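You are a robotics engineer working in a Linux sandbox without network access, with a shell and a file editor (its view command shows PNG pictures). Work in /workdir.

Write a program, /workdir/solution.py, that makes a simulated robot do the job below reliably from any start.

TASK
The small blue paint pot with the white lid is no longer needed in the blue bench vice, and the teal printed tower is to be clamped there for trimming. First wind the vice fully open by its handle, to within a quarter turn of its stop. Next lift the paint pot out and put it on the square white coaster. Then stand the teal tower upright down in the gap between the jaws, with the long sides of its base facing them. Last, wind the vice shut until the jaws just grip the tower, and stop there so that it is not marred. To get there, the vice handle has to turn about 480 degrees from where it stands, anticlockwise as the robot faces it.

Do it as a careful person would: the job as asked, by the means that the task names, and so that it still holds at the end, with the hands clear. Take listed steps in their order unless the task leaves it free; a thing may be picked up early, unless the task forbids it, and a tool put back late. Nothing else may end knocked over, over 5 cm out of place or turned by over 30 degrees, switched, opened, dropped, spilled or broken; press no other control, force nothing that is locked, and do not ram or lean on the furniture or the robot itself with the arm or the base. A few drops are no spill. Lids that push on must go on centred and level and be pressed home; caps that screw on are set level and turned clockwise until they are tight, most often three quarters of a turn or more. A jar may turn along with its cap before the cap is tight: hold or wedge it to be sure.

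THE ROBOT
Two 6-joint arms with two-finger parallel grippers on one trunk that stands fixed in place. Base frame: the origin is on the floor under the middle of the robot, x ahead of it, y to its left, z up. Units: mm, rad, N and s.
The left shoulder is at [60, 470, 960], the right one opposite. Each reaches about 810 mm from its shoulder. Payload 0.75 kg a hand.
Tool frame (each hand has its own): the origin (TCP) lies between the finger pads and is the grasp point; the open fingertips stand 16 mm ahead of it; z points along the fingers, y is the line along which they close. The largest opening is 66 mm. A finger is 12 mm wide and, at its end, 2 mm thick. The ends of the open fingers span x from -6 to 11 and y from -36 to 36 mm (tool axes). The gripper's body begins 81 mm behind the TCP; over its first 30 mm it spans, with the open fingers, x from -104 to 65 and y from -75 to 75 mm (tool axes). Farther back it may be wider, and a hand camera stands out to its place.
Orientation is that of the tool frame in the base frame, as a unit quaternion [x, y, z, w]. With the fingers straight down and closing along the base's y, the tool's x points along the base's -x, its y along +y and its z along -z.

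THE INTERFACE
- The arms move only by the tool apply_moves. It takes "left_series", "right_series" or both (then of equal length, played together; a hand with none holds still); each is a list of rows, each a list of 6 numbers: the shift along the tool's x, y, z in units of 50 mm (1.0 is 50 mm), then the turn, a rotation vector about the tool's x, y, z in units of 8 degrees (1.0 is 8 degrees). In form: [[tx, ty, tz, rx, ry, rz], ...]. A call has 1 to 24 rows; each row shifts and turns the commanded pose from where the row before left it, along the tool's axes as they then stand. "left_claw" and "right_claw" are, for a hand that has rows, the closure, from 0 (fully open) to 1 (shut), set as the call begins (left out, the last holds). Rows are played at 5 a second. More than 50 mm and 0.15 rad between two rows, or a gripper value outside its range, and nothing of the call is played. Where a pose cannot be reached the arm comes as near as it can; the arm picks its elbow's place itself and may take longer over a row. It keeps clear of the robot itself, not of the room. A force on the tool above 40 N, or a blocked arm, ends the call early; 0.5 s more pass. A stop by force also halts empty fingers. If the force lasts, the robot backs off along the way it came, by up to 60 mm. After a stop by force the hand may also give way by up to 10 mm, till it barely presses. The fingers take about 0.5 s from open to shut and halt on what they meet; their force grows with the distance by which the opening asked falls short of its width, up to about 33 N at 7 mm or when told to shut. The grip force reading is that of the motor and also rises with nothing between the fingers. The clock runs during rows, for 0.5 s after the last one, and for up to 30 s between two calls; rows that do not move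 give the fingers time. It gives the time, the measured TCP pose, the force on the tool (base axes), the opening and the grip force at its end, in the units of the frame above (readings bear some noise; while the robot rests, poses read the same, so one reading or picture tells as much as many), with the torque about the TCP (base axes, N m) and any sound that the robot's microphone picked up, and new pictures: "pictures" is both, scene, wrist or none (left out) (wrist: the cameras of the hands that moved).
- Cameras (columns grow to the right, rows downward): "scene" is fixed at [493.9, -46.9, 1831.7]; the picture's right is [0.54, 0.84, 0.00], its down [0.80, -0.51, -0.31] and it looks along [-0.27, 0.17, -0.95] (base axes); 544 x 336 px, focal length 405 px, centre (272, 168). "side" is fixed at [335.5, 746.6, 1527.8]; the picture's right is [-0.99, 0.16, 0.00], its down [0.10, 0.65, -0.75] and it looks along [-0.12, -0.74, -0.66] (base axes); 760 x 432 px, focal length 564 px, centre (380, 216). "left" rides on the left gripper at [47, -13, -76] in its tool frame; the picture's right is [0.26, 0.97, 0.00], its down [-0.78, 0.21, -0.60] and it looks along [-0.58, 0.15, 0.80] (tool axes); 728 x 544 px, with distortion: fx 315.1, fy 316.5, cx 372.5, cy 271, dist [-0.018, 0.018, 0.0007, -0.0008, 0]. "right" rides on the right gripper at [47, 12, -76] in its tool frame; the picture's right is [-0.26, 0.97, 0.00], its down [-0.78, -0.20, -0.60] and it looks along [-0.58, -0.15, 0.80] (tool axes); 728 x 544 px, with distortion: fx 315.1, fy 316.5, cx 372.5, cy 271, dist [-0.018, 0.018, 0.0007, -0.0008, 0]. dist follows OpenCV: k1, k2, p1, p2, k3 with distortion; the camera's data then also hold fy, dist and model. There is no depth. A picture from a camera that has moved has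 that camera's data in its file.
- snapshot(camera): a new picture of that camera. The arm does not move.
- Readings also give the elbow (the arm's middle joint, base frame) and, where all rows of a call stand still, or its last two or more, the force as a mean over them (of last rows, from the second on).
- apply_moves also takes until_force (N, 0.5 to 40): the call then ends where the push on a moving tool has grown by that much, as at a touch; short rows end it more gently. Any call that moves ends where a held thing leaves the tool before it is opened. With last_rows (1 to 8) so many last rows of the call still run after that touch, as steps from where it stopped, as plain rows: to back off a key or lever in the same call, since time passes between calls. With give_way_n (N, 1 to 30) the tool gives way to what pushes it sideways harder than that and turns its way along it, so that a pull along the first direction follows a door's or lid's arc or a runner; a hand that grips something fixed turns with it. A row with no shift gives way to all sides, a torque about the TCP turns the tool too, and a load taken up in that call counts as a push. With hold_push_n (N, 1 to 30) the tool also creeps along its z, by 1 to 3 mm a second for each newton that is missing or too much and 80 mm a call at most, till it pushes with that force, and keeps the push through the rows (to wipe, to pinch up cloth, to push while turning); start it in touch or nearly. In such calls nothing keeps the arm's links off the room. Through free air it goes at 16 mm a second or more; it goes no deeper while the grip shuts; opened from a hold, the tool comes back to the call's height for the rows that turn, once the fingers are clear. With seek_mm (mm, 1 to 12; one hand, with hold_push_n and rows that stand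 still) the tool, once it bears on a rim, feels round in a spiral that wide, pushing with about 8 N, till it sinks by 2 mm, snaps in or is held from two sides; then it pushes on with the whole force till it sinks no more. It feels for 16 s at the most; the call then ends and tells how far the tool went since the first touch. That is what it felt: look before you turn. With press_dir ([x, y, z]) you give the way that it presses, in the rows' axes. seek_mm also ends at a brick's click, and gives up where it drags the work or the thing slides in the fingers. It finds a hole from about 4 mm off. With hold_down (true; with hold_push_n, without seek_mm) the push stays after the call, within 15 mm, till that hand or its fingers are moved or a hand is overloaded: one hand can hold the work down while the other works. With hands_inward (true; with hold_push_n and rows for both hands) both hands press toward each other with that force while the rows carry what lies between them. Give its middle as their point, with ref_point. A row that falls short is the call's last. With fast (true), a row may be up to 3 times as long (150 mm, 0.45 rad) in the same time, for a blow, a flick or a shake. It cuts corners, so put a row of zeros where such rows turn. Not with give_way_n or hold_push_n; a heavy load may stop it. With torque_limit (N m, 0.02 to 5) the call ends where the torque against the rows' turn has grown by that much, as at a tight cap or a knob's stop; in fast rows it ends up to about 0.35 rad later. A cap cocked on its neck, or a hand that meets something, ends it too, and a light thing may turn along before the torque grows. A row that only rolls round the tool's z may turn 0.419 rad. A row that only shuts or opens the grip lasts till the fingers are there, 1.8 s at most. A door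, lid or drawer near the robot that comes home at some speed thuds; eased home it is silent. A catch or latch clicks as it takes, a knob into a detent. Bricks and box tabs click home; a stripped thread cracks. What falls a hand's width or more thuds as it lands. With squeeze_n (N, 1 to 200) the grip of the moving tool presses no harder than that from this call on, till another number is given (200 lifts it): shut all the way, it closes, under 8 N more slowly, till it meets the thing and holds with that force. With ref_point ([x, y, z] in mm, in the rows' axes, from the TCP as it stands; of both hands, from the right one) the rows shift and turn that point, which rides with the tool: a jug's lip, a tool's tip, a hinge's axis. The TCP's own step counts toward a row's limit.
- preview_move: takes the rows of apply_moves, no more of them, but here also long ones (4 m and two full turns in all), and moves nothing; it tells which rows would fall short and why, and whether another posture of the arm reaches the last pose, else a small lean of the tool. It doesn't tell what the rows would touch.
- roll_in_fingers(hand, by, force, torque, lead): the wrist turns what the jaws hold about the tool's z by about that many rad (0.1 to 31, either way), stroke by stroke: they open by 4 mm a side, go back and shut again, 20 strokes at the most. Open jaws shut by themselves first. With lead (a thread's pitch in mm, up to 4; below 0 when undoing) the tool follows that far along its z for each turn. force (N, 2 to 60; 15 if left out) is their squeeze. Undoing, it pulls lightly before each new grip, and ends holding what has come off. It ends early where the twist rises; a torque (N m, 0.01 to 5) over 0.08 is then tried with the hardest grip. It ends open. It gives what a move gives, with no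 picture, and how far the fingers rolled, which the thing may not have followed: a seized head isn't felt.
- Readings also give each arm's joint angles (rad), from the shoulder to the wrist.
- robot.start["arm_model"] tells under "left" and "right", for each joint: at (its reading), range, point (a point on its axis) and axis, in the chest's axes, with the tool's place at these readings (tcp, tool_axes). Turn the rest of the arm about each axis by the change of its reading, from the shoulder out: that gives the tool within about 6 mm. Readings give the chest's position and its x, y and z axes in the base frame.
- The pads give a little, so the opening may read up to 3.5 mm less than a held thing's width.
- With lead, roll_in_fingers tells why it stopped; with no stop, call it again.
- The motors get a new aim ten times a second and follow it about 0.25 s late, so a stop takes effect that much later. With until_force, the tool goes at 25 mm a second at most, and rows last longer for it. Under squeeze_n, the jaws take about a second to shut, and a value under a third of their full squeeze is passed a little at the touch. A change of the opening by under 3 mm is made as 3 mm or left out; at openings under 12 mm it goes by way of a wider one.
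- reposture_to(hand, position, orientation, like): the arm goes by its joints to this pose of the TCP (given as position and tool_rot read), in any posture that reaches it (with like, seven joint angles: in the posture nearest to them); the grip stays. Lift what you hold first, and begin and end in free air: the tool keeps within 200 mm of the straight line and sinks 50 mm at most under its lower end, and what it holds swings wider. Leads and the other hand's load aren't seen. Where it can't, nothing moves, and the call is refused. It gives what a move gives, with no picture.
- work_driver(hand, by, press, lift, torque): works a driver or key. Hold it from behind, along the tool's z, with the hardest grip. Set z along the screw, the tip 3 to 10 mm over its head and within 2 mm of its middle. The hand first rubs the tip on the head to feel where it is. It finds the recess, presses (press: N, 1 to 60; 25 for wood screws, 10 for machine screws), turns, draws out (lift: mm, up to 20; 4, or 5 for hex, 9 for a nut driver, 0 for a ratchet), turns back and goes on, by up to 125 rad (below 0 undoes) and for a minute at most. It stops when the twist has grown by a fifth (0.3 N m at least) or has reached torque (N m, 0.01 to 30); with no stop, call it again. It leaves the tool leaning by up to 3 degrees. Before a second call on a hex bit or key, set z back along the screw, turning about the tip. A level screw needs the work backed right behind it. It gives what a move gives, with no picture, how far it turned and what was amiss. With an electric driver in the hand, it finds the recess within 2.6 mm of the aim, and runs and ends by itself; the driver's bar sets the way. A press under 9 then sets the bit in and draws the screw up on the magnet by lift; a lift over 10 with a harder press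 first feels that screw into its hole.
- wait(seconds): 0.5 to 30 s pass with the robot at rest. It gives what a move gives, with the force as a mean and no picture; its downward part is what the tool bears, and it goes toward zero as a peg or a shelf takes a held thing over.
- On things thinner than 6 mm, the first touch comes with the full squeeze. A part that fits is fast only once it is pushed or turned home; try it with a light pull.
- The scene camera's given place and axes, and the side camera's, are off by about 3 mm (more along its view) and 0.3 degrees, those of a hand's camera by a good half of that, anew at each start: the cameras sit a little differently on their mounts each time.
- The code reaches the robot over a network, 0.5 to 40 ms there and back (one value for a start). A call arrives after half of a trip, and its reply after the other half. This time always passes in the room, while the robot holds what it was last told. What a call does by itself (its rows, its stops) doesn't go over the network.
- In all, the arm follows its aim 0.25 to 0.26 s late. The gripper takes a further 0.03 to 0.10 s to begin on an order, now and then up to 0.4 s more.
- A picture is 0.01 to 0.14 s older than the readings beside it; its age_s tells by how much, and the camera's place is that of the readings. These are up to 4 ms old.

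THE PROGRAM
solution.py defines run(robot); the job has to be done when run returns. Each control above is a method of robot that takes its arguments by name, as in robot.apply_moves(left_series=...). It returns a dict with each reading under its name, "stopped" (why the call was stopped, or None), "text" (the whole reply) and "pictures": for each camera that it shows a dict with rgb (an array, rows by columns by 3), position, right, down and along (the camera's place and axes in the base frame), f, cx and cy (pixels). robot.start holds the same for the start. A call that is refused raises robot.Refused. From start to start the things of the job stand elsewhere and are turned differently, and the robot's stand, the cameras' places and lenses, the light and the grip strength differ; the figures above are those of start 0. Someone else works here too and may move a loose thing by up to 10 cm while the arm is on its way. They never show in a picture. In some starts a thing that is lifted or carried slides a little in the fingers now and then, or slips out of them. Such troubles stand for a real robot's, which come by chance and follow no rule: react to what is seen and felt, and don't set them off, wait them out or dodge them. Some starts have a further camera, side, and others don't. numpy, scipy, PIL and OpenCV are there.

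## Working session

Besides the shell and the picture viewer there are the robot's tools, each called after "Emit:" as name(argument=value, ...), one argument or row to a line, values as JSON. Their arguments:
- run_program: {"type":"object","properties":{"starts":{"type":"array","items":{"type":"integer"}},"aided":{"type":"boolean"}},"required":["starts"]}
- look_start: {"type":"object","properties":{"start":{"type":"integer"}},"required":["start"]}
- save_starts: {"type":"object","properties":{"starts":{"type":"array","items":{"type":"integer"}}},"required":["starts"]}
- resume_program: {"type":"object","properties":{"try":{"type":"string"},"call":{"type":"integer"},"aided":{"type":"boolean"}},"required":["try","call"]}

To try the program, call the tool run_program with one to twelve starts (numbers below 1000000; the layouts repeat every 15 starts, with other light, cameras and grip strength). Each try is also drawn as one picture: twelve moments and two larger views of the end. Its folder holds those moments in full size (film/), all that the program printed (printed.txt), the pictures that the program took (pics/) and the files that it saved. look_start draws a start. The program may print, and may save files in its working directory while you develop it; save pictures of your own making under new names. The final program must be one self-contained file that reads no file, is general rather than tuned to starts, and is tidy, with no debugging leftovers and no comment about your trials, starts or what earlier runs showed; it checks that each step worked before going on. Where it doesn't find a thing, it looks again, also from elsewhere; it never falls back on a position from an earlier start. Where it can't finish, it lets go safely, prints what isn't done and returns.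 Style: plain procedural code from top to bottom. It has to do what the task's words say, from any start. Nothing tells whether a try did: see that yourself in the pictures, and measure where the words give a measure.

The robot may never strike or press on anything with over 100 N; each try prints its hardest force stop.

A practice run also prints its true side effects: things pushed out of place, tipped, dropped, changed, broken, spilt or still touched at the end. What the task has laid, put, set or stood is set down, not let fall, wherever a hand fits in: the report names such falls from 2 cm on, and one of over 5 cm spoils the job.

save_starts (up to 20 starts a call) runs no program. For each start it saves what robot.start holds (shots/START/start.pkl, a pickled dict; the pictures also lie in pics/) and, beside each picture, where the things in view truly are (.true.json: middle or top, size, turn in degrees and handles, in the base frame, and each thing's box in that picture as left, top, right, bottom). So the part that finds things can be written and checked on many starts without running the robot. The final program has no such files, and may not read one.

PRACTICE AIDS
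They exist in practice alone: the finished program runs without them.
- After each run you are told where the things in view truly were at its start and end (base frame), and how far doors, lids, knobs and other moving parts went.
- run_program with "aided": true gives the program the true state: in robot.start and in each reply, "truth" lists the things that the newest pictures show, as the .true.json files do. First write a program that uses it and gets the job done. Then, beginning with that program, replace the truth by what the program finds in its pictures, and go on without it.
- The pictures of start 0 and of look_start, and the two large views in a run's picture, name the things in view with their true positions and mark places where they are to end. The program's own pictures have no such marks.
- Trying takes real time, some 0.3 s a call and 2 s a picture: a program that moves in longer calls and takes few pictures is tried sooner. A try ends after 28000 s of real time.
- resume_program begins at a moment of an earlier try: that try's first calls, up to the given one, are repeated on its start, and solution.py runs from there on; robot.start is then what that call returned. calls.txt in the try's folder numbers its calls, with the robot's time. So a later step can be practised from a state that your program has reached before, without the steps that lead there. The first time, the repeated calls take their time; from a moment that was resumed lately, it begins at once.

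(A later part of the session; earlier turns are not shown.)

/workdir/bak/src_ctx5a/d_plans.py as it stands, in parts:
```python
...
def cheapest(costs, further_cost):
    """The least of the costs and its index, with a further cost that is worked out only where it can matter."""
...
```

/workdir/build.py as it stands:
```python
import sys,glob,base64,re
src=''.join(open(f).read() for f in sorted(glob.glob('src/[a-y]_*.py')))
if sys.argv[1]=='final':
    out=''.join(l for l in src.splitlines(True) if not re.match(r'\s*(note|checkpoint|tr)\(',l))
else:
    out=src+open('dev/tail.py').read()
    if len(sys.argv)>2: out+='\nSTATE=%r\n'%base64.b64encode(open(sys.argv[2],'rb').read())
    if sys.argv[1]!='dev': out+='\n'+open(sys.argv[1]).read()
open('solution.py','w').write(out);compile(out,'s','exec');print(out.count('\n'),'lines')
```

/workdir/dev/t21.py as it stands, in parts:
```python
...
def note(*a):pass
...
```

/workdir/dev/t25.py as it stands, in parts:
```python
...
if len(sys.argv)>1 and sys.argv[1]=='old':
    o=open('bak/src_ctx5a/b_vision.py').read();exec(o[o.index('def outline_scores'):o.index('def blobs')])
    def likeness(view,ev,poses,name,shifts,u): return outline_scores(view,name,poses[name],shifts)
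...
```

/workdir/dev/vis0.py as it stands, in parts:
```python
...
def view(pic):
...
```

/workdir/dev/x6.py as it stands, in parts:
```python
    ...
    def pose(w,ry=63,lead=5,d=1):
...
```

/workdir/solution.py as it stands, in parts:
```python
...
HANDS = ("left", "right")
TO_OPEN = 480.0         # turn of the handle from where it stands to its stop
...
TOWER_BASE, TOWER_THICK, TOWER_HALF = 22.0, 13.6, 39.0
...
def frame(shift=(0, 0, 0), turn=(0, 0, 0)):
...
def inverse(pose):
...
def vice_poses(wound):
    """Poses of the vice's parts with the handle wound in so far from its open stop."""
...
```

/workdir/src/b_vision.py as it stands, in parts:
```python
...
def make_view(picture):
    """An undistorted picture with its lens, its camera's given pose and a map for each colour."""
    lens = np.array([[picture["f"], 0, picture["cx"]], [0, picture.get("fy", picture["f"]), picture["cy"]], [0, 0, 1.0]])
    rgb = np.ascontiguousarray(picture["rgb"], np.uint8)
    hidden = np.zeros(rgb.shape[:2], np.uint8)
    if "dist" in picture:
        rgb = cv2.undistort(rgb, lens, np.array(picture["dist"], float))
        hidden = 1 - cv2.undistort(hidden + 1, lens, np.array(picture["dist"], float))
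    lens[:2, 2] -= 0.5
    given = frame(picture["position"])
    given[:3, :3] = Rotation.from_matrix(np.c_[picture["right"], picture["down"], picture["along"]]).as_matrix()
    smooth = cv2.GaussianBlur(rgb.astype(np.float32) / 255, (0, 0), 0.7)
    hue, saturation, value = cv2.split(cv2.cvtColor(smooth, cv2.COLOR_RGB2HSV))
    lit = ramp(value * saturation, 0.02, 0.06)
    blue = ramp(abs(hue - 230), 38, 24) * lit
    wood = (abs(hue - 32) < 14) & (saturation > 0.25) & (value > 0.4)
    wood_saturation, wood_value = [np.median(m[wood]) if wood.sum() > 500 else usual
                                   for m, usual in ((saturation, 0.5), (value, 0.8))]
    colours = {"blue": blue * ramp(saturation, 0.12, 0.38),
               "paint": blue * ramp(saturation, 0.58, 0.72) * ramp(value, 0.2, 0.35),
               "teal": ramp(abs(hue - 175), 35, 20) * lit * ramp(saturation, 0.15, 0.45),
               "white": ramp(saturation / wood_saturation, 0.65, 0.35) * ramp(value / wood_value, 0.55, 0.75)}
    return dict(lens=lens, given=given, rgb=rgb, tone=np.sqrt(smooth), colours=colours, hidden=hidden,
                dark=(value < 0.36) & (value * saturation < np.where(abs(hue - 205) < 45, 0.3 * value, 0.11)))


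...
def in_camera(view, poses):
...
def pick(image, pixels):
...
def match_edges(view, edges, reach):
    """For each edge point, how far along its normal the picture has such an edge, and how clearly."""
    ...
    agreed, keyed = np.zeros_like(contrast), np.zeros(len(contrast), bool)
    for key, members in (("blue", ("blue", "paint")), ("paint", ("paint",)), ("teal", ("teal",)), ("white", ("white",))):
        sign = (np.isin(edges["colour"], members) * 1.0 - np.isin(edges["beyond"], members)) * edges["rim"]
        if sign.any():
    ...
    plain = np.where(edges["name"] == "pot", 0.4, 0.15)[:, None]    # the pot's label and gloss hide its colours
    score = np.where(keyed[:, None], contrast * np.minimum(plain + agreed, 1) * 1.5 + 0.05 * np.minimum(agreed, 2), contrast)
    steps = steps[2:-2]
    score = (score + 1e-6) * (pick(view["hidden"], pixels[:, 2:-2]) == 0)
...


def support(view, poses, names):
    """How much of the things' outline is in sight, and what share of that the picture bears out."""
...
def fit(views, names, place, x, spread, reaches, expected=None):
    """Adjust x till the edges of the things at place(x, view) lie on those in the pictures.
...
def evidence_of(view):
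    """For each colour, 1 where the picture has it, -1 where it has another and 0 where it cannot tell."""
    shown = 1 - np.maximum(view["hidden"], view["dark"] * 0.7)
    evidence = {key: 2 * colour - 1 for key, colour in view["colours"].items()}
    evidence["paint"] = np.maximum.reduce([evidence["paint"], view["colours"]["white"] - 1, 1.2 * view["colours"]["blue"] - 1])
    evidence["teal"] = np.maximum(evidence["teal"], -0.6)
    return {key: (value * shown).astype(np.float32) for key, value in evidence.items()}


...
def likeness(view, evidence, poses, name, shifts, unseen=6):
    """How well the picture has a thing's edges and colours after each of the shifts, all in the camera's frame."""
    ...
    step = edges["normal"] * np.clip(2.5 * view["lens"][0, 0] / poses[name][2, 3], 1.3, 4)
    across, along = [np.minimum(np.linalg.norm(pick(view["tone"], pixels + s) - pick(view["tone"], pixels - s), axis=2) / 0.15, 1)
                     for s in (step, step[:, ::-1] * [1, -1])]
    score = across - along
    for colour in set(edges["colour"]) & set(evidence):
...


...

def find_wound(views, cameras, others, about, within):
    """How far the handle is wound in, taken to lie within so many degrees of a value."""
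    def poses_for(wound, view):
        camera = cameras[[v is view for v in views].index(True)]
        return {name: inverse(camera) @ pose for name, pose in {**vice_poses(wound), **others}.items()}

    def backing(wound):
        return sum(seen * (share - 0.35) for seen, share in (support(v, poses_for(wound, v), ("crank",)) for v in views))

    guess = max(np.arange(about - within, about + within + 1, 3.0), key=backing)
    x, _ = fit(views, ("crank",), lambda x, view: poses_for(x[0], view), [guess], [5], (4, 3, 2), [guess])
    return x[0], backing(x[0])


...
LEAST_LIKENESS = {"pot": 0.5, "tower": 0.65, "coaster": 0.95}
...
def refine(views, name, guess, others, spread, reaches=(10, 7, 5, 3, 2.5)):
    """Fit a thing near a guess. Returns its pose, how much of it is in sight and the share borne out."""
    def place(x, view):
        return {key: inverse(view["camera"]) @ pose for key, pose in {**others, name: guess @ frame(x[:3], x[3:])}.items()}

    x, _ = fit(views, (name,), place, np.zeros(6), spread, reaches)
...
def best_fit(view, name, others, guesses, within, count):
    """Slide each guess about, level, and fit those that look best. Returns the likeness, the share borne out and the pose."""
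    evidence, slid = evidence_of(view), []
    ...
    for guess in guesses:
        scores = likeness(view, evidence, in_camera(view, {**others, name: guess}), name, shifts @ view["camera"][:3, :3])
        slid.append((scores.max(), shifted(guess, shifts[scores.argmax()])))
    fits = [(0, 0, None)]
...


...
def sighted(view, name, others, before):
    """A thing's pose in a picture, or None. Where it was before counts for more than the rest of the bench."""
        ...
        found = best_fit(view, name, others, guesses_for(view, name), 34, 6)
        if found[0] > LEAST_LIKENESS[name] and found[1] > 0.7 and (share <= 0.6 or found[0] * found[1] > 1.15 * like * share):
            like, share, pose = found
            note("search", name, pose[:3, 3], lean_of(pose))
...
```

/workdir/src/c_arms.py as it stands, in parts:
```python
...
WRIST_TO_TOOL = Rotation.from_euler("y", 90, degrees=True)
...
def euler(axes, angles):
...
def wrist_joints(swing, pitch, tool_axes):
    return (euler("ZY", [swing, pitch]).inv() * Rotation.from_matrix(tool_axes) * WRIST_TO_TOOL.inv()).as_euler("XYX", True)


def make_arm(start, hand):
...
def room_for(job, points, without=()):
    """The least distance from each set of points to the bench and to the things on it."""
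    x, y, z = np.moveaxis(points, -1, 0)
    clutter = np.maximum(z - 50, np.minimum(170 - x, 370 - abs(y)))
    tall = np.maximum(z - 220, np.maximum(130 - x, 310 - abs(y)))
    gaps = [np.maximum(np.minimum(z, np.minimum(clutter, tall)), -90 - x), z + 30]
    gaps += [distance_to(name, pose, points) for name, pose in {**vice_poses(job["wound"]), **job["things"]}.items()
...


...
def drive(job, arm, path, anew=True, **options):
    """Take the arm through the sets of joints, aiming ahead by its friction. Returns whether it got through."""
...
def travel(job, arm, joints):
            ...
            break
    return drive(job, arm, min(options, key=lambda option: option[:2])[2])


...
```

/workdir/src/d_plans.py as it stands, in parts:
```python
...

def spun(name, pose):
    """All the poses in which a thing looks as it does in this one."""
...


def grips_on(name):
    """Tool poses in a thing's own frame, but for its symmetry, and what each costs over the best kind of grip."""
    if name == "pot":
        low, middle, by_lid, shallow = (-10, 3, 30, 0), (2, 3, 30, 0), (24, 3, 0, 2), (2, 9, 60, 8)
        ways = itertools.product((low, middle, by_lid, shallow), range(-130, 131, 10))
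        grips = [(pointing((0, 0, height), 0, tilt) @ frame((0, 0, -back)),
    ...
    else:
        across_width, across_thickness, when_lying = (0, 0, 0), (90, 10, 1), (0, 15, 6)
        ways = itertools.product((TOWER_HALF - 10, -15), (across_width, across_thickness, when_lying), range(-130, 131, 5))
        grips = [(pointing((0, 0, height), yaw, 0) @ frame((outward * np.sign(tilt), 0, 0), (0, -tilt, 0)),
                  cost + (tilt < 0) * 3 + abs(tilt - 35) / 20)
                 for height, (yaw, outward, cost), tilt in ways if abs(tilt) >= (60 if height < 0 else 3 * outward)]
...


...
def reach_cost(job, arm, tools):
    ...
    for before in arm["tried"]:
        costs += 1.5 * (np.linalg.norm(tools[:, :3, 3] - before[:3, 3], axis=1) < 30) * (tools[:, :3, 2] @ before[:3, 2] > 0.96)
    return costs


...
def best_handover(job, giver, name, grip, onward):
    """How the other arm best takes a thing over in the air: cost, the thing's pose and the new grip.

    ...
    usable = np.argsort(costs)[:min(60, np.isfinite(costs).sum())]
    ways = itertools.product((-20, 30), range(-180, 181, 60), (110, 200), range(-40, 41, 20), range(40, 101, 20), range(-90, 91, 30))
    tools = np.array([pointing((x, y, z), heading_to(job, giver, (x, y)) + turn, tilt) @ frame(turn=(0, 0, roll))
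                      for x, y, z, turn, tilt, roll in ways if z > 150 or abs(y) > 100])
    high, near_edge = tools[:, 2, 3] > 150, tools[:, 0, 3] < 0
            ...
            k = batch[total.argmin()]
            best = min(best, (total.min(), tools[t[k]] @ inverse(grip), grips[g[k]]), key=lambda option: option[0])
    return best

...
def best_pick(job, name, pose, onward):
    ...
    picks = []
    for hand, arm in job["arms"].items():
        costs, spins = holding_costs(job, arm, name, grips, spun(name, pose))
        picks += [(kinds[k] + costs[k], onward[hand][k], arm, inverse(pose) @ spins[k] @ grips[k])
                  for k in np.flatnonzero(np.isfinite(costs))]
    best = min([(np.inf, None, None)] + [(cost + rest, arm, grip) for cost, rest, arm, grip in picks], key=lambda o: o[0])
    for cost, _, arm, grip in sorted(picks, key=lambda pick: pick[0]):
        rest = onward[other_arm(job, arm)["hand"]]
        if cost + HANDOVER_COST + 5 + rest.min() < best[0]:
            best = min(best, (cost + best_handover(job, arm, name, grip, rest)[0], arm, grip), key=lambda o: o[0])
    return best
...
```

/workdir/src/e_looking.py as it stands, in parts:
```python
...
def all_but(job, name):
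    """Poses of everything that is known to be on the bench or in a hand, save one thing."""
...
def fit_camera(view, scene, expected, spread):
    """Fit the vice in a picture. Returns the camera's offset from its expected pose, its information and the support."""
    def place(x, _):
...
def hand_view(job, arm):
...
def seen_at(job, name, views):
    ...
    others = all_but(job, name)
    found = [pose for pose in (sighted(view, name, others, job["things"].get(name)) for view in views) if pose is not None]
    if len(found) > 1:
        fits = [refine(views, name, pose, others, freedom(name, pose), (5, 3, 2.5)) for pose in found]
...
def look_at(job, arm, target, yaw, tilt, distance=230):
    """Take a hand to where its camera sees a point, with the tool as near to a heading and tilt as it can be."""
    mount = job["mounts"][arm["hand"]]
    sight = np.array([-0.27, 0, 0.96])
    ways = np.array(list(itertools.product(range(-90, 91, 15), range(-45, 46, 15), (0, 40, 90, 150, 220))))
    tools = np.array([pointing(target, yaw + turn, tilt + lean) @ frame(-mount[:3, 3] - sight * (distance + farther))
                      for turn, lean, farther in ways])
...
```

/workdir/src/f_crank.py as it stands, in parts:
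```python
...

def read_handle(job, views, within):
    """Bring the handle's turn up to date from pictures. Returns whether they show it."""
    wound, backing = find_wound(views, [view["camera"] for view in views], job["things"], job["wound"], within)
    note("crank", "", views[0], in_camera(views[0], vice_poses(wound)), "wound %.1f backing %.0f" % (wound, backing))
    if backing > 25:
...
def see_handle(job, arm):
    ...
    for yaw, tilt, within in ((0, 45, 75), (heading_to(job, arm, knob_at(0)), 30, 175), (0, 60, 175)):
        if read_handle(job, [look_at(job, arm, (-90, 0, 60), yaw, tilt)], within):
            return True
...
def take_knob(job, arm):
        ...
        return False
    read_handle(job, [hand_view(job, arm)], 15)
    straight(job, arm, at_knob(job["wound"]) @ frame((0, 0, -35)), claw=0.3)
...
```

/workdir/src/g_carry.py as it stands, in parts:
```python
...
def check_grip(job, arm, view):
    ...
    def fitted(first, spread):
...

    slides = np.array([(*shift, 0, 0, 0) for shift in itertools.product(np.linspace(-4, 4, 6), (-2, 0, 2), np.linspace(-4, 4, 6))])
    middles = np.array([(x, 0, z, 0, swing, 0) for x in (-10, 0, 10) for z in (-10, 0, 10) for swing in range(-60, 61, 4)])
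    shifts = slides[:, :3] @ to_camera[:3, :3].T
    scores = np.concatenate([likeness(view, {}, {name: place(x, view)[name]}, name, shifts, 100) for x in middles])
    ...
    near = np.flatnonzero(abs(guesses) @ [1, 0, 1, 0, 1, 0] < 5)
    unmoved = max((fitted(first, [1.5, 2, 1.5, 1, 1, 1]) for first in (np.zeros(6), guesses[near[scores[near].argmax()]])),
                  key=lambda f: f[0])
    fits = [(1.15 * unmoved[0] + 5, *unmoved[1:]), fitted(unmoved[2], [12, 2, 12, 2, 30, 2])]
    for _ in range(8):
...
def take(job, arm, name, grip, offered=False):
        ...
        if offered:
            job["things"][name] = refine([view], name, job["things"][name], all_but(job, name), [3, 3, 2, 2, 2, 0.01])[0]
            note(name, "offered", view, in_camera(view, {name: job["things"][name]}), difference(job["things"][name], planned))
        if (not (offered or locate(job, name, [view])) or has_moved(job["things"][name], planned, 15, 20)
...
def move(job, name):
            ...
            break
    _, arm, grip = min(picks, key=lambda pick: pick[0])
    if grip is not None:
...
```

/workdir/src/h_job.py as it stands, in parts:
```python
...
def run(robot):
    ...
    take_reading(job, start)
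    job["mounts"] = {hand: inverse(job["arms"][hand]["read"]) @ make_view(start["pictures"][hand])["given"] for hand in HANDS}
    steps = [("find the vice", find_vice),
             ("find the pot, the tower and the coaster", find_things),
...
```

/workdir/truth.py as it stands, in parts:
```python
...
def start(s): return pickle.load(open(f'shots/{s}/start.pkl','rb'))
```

```bash
cd /workdir && export OMP_NUM_THREADS=1 OPENBLAS_NUM_THREADS=1 && python3 - <<'E'
def sub(p,*pairs):
    s=open('src/'+p).read()
    for a,b in pairs:
        assert s.count(a)==1,(p,a,s.count(a)); s=s.replace(a,b)
    open('src/'+p,'w').write(s)
sub('b_vision.py',
('''    lens = np.array([[picture["f"], 0, picture["cx"]], [0, picture.get("fy", picture["f"]), picture["cy"]], [0, 0, 1.0]])
''','''    fx, fy = picture["f"], picture.get("fy", picture["f"])
    lens = np.array([[fx, 0, picture["cx"]], [0, fy, picture["cy"]], [0, 0, 1.0]])
'''),
('''    for key, members in (("blue", ("blue", "paint")), ("paint", ("paint",)), ("teal", ("teal",)), ("white", ("white",))):
''','''    for key in view["colours"]:
        members = ["blue", "paint"] if key == "blue" else [key]
'''),
('''    score = np.where(keyed[:, None], contrast * np.minimum(plain + agreed, 1) * 1.5 + 0.05 * np.minimum(agreed, 2), contrast)
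''','''    coloured = contrast * np.minimum(plain + agreed, 1) * 1.5 + 0.05 * np.minimum(agreed, 2)
    score = np.where(keyed[:, None], coloured, contrast)
'''),
('''    shown = 1 - np.maximum(view["hidden"], view["dark"] * 0.7)
    evidence = {key: 2 * colour - 1 for key, colour in view["colours"].items()}
    evidence["paint"] = np.maximum.reduce([evidence["paint"], view["colours"]["white"] - 1, 1.2 * view["colours"]["blue"] - 1])
''','''    colours, shown = view["colours"], 1 - np.maximum(view["hidden"], view["dark"] * 0.7)
    evidence = {key: 2 * colour - 1 for key, colour in colours.items()}
    evidence["paint"] = np.maximum.reduce([evidence["paint"], colours["white"] - 1, 1.2 * colours["blue"] - 1])
'''),
('''    across, along = [np.minimum(np.linalg.norm(pick(view["tone"], pixels + s) - pick(view["tone"], pixels - s), axis=2) / 0.15, 1)
                     for s in (step, step[:, ::-1] * [1, -1])]
''','''    changes = [pick(view["tone"], pixels + s) - pick(view["tone"], pixels - s) for s in (step, step[:, ::-1] * [1, -1])]
    across, along = np.minimum(np.linalg.norm(changes, axis=-1) / 0.15, 1)
'''),
('''        return sum(seen * (share - 0.35) for seen, share in (support(v, poses_for(wound, v), ("crank",)) for v in views))
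''','''        supports = [support(view, poses_for(wound, view), ("crank",)) for view in views]
        return sum(seen * (share - 0.35) for seen, share in supports)
'''),
('''        return {key: inverse(view["camera"]) @ pose for key, pose in {**others, name: guess @ frame(x[:3], x[3:])}.items()}
''','''        return in_camera(view, {**others, name: guess @ frame(x[:3], x[3:])})
'''),
('''    """Slide each guess about, level, and fit those that look best. Returns the likeness, the share borne out and the pose."""''',
 '''    """Slide each guess about, level, and fit those that look best. Returns likeness, share borne out and pose."""'''),
('''        scores = likeness(view, evidence, in_camera(view, {**others, name: guess}), name, shifts @ view["camera"][:3, :3])
''','''        poses = in_camera(view, {**others, name: guess})
        scores = likeness(view, evidence, poses, name, shifts @ view["camera"][:3, :3])
'''),
('''        if found[0] > LEAST_LIKENESS[name] and found[1] > 0.7 and (share <= 0.6 or found[0] * found[1] > 1.15 * like * share):
''','''        better = share <= 0.6 or found[0] * found[1] > 1.15 * like * share
        if better and found[0] > LEAST_LIKENESS[name] and found[1] > 0.7:
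'''),
('''def find_wound(views, cameras, others, about, within):
    """How far the handle is wound in, taken to lie within so many degrees of a value."""
    def poses_for(wound, view):
        camera = cameras[[v is view for v in views].index(True)]
        return {name: inverse(camera) @ pose for name, pose in {**vice_poses(wound), **others}.items()}

    def backing(wound):
        supports = [support(view, poses_for(wound, view), ("crank",)) for view in views]
        return sum(seen * (share - 0.35) for seen, share in supports)

    guess = max(np.arange(about - within, about + within + 1, 3.0), key=backing)
    x, _ = fit(views, ("crank",), lambda x, view: poses_for(x[0], view), [guess], [5], (4, 3, 2), [guess])
''','''def find_wound(view, others, about, within):
    """How far the handle is wound in, within so many degrees of a value, and how much of the picture backs that."""
    def poses_for(wound):
        return in_camera(view, {**vice_poses(wound), **others})

    def backing(wound):
        seen, share = support(view, poses_for(wound), ("crank",))
        return seen * (share - 0.35)

    guess = max(np.arange(about - within, about + within + 1, 3.0), key=backing)
    x, _ = fit([view], ("crank",), lambda x, _: poses_for(x[0]), [guess], [5], (4, 3, 2), [guess])
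'''))
sub('f_crank.py',
('''def read_handle(job, views, within):
    """Bring the handle's turn up to date from pictures. Returns whether they show it."""
    wound, backing = find_wound(views, [view["camera"] for view in views], job["things"], job["wound"], within)
    note("crank", "", views[0], in_camera(views[0], vice_poses(wound)),''','''def read_handle(job, view, within):
    """Bring the handle's turn up to date from a picture. Returns whether that shows it."""
    wound, backing = find_wound(view, job["things"], job["wound"], within)
    note("crank", "", view, in_camera(view, vice_poses(wound)),'''),
('read_handle(job, [look_at(job, arm, (-90, 0, 60), yaw, tilt)], within)','read_handle(job, look_at(job, arm, (-90, 0, 60), yaw, tilt), within)'),
('read_handle(job, [hand_view(job, arm)], 15)','read_handle(job, hand_view(job, arm), 15)'))
sub('c_arms.py',
('''    return (euler("ZY", [swing, pitch]).inv() * Rotation.from_matrix(tool_axes) * WRIST_TO_TOOL.inv()).as_euler("XYX", True)
''','''    wrist = euler("ZY", [swing, pitch]).inv() * Rotation.from_matrix(tool_axes) * WRIST_TO_TOOL.inv()
    return wrist.as_euler("XYX", degrees=True)
'''))
sub('d_plans.py',
('''        ways = itertools.product((TOWER_HALF - 10, -15), (across_width, across_thickness, when_lying), range(-130, 131, 5))
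''','''        ways = itertools.product((TOWER_HALF - 10, -15), (across_width, across_thickness, when_lying),
                                 range(-130, 131, 5))
'''),
('''        costs += 1.5 * (np.linalg.norm(tools[:, :3, 3] - before[:3, 3], axis=1) < 30) * (tools[:, :3, 2] @ before[:3, 2] > 0.96)
''','''        same_place = np.linalg.norm(tools[:, :3, 3] - before[:3, 3], axis=1) < 30
        costs += 1.5 * same_place * (tools[:, :3, 2] @ before[:3, 2] > 0.96)
'''),
('''(110, 200), range(-40, 41, 20), range(40, 101, 20), range(-90, 91, 30))
''','''(110, 200),
                             range(-40, 41, 20), range(40, 101, 20), range(-90, 91, 30))
'''),
('''    best = min([(np.inf, None, None)] + [(cost + rest, arm, grip) for cost, rest, arm, grip in picks], key=lambda o: o[0])
    for cost, _, arm, grip in sorted(picks, key=lambda pick: pick[0]):
''','''    best = cheapest([(np.inf, None, None)] + [(cost + rest, arm, grip) for cost, rest, arm, grip in picks])
    for cost, _, arm, grip in sorted(picks, key=lambda option: option[0]):
'''),
('best = min(best, (cost + best_handover(job, arm, name, grip, rest)[0], arm, grip), key=lambda o: o[0])','best = cheapest([best, (cost + best_handover(job, arm, name, grip, rest)[0], arm, grip)])'),
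('best = min(best, (total.min(), tools[t[k]] @ inverse(grip), grips[g[k]]), key=lambda option: option[0])','best = cheapest([best, (total.min(), tools[t[k]] @ inverse(grip), grips[g[k]])])'),
('''def spun(name, pose):''','''def cheapest(options):
    return min(options, key=lambda option: option[0])


def spun(name, pose):'''),
('''    if name == "pot":
        low, middle,''','''    if name == "pot":
        # Each kind: height on the pot, how far the tool stays back, its least tilt from the pot's axis, cost.
        low, middle,'''),
('''    else:
        across_width,''','''    else:
        # Each kind: yaw about the tower, how far the tool stays out from its middle, cost.
        across_width,'''))
sub('c_arms.py',('return drive(job, arm, min(options, key=lambda option: option[:2])[2])','return drive(job, arm, min(options, key=lambda option: option[:2])[2])'))
sub('e_looking.py',
('''Returns the camera's offset from its expected pose, its information and the support."""''','''Returns the camera's offset from its expected pose, information and support."""'''),
('''    found = [pose for pose in (sighted(view, name, others, job["things"].get(name)) for view in views) if pose is not None]
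''','''    poses = [sighted(view, name, others, job["things"].get(name)) for view in views]
    found = [pose for pose in poses if pose is not None]
'''))
sub('g_carry.py',
('''    slides = np.array([(*shift, 0, 0, 0) for shift in itertools.product(np.linspace(-4, 4, 6), (-2, 0, 2), np.linspace(-4, 4, 6))])
    middles = np.array([(x, 0, z, 0, swing, 0) for x in (-10, 0, 10) for z in (-10, 0, 10) for swing in range(-60, 61, 4)])
''','''    fine, coarse = np.linspace(-4, 4, 6), (-10, 0, 10)
    slides = np.array([(x, y, z, 0, 0, 0) for x in fine for y in (-2, 0, 2) for z in fine])
    middles = np.array([(x, 0, z, 0, swing, 0) for x in coarse for z in coarse for swing in range(-60, 61, 4)])
'''),
('''    unmoved = max((fitted(first, [1.5, 2, 1.5, 1, 1, 1]) for first in (np.zeros(6), guesses[near[scores[near].argmax()]])),
                  key=lambda f: f[0])
''','''    firsts = (np.zeros(6), guesses[near[scores[near].argmax()]])
    unmoved = max((fitted(first, [1.5, 2, 1.5, 1, 1, 1]) for first in firsts), key=lambda f: f[0])
'''),
('''            job["things"][name] = refine([view], name, job["things"][name], all_but(job, name), [3, 3, 2, 2, 2, 0.01])[0]
''','''            spread = [3, 3, 2, 2, 2, 0.01]
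            job["things"][name], _, _ = refine([view], name, job["things"][name], all_but(job, name), spread)
'''),
('_, arm, grip = min(picks, key=lambda pick: pick[0])','_, arm, grip = cheapest(picks)'))
sub('h_job.py',
('''    job["mounts"] = {hand: inverse(job["arms"][hand]["read"]) @ make_view(start["pictures"][hand])["given"] for hand in HANDS}
''','''    for hand, arm in job["arms"].items():
        arm["mount"] = inverse(arm["read"]) @ make_view(start["pictures"][hand])["given"]
'''))
sub('e_looking.py',
('''    mount = job["mounts"][arm["hand"]]
    sight = np.array([-0.27, 0, 0.96])
''','''    camera, sight = arm["mount"][:3, 3], np.array([-0.27, 0, 0.96])
'''),('frame(-mount[:3, 3] - sight * (distance + farther))','frame(-camera - sight * (distance + farther))'))
E
python3 build.py final; python3 dev/lint.py; grep -n "mounts" solution.py; sed -n '/^# -* the job/,$p' solution.py
```

```text
1508 lines
undefined set()
long []
['        print("A call was refused:", refusal)', '    print("Not done: " + "; ".join(text for text, _ in steps) if steps else "Done.")']
146:# Spans in x, y and z of the gripper's rail, its two camera mounts and the wrist.
# ---------------------------------------------------------------- the job

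def find_vice(job):
    for inward in PARKED:
        for arm in job["arms"].values():
            park(job, arm, inward)
        views = survey(job)
        if views:
            for name in LOOSE:
                locate(job, name, views)
            arm = crank_arm(job)
            return calibrate(job, other_arm(job, arm)) and calibrate(job, arm)
    return False


def find_things(job):
    return all(name in job["things"] or find(job, name) for name in LOOSE)


def open_vice(job):
    arm = crank_arm(job)
    for _ in range(6):
        if not see_handle(job, arm):
            return False
        if job["wound"] < OPEN_ENOUGH + 20:
            return True
        if take_knob(job, arm):
            turn_knob(job, arm, OPEN_ENOUGH)
        let_go_knob(job, arm)
    return False


def in_place(job, name):
    pose = job["things"][name]
    x, y, z = pose[:3, 3] - goal_places(job, name)[0][:3, 3]
    if name == "pot":
        return np.hypot(x, y) < 25 and abs(z) < 8 and lean_of(pose) < 12
    return -OPEN_GAP < pose[0, 3] < 0 and abs(y) < 12 and abs(z) < 7 and lean_of(pose) < 7 and abs(pose[0, 0]) > 0.96


def bring(job, name):
    """Move a thing till it is seen in its place. One that fell into place is taken up and set down again."""
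    for tries_left in range(6, -1, -1):
        fell = name not in job["things"]
        if (name == "pot" and not find(job, "coaster")) or not find(job, name):
            return False
        if in_place(job, name) and not (fell and tries_left):
            return True
        if tries_left:
            move(job, name)
        if any(arm["held"] for arm in job["arms"].values()):
            return False
    return False


def shut_vice(job):
    arm, stops = crank_arm(job), []
    for _ in range(6):
        if not see_handle(job, arm):
            return False
        felt = (take_knob(job, arm) and turn_knob(job, arm, max(job["wound"], TOUCHING - 35))
                and feel_for_grip(job, arm))
        let_go_knob(job, arm)
        if not see_handle(job, arm) or not find(job, "tower"):
            return False
        if not in_place(job, "tower"):
            if not (open_vice(job) and bring(job, "tower")):
                return False
            continue
        stops.append(job["wound"])
        stuck = len(stops) > 2 and np.ptp(stops[-3:]) < 6 and OPEN_GAP - job["wound"] * FEED < TOWER_BASE + 2
        if stuck or (felt and abs(job["wound"] - TOUCHING) < 20):
            return True
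    return False


def clear_hands(job):
    """Lay down what a hand still has, as low as it goes, and take both hands away."""
    for arm in job["arms"].values():
        if arm["held"] is not None:
            spot = free_spot(job, arm["held"], np.sign(arm["shoulder"][1]))
            tool = pointing(spot + [0, 0, 100], heading_to(job, arm, spot), 30)
            travel(job, arm, joints_for(job, arm, tool))
            lowest = min(carry(tool @ arm["grip"], part["corners"])[:, 2].min() for part in SHAPES[arm["held"]])
            straight(job, arm, shifted(tool, (0, 0, -lowest - 2)), 4)
            arm["held"] = None
        if arm["opening"] < 60:
            back_off(job, arm)
        park(job, arm)


def run(robot):
    start = robot.start
    job = dict(robot=robot, arms={hand: make_arm(start, hand) for hand in HANDS}, wound=TO_OPEN, things={},
               cameras={name: None for name in start["pictures"] if name not in HANDS}, bench=frame((3000, 0, 0)))
    take_reading(job, start)
    for hand, arm in job["arms"].items():
        arm["mount"] = inverse(arm["read"]) @ make_view(start["pictures"][hand])["given"]
    steps = [("find the vice", find_vice),
             ("find the pot, the tower and the coaster", find_things),
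             ("wind the vice open", open_vice),
             ("put the paint pot on the coaster", lambda job: bring(job, "pot")),
             ("stand the tower between the jaws", lambda job: bring(job, "tower")),
             ("wind the vice shut on the tower", shut_vice),
             ("see that the pot is still on the coaster", lambda job: bring(job, "pot"))]
    try:
        while steps and steps[0][1](job):
            del steps[0]
    except robot.Refused as refusal:
        print("A call was refused:", refusal)
    clear_hands(job)
    print("Not done: " + "; ".join(text for text, _ in steps) if steps else "Done.")
```

```bash
cd /workdir && python3 - <<'E'
def sub(p,*pairs):
    s=open('src/'+p).read()
    for a,b in pairs:
        assert s.count(a)==1,(p,a,s.count(a)); s=s.replace(a,b)
    open('src/'+p,'w').write(s)
sub('c_arms.py',('''    """The least distance from each set of points to the bench and to the things on it."""
''','''    """The least distance from each set of points to the bench and to the things on it.

    Away from the vice the bench is taken to be full of low clutter, and farther off of tall things.
    """
'''))
sub('h_job.py',
('''    start = robot.start
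    job = dict(robot=robot, arms={hand: make_arm(start, hand) for hand in HANDS}, wound=TO_OPEN, things={},
               cameras={name: None for name in start["pictures"] if name not in HANDS}, bench=frame((3000, 0, 0)))
''','''    start, not_yet_found = robot.start, frame((3000, 0, 0))
    job = dict(robot=robot, arms={hand: make_arm(start, hand) for hand in HANDS}, wound=TO_OPEN, things={},
               cameras={name: None for name in start["pictures"] if name not in HANDS}, bench=not_yet_found)
'''),
('''def shut_vice(job):
''','''def shut_vice(job):
    """Wind in till the grip is felt where the jaws are seen to meet the tower, or the handle keeps stopping on it."""
'''),
('''def open_vice(job):
''','''def open_vice(job):
    """Wind back till the handle is seen to stand just short of its stop."""
'''))
E
python3 build.py final; python3 dev/lint.py; cp -r src bak/src_ctx6b; cp solution.py bak/final_a.py
```

```text
1513 lines
undefined set()
long []
['        print("A call was refused:", refusal)', '    print("Not done: " + "; ".join(text for text, _ in steps) if steps else "Done.")']
```

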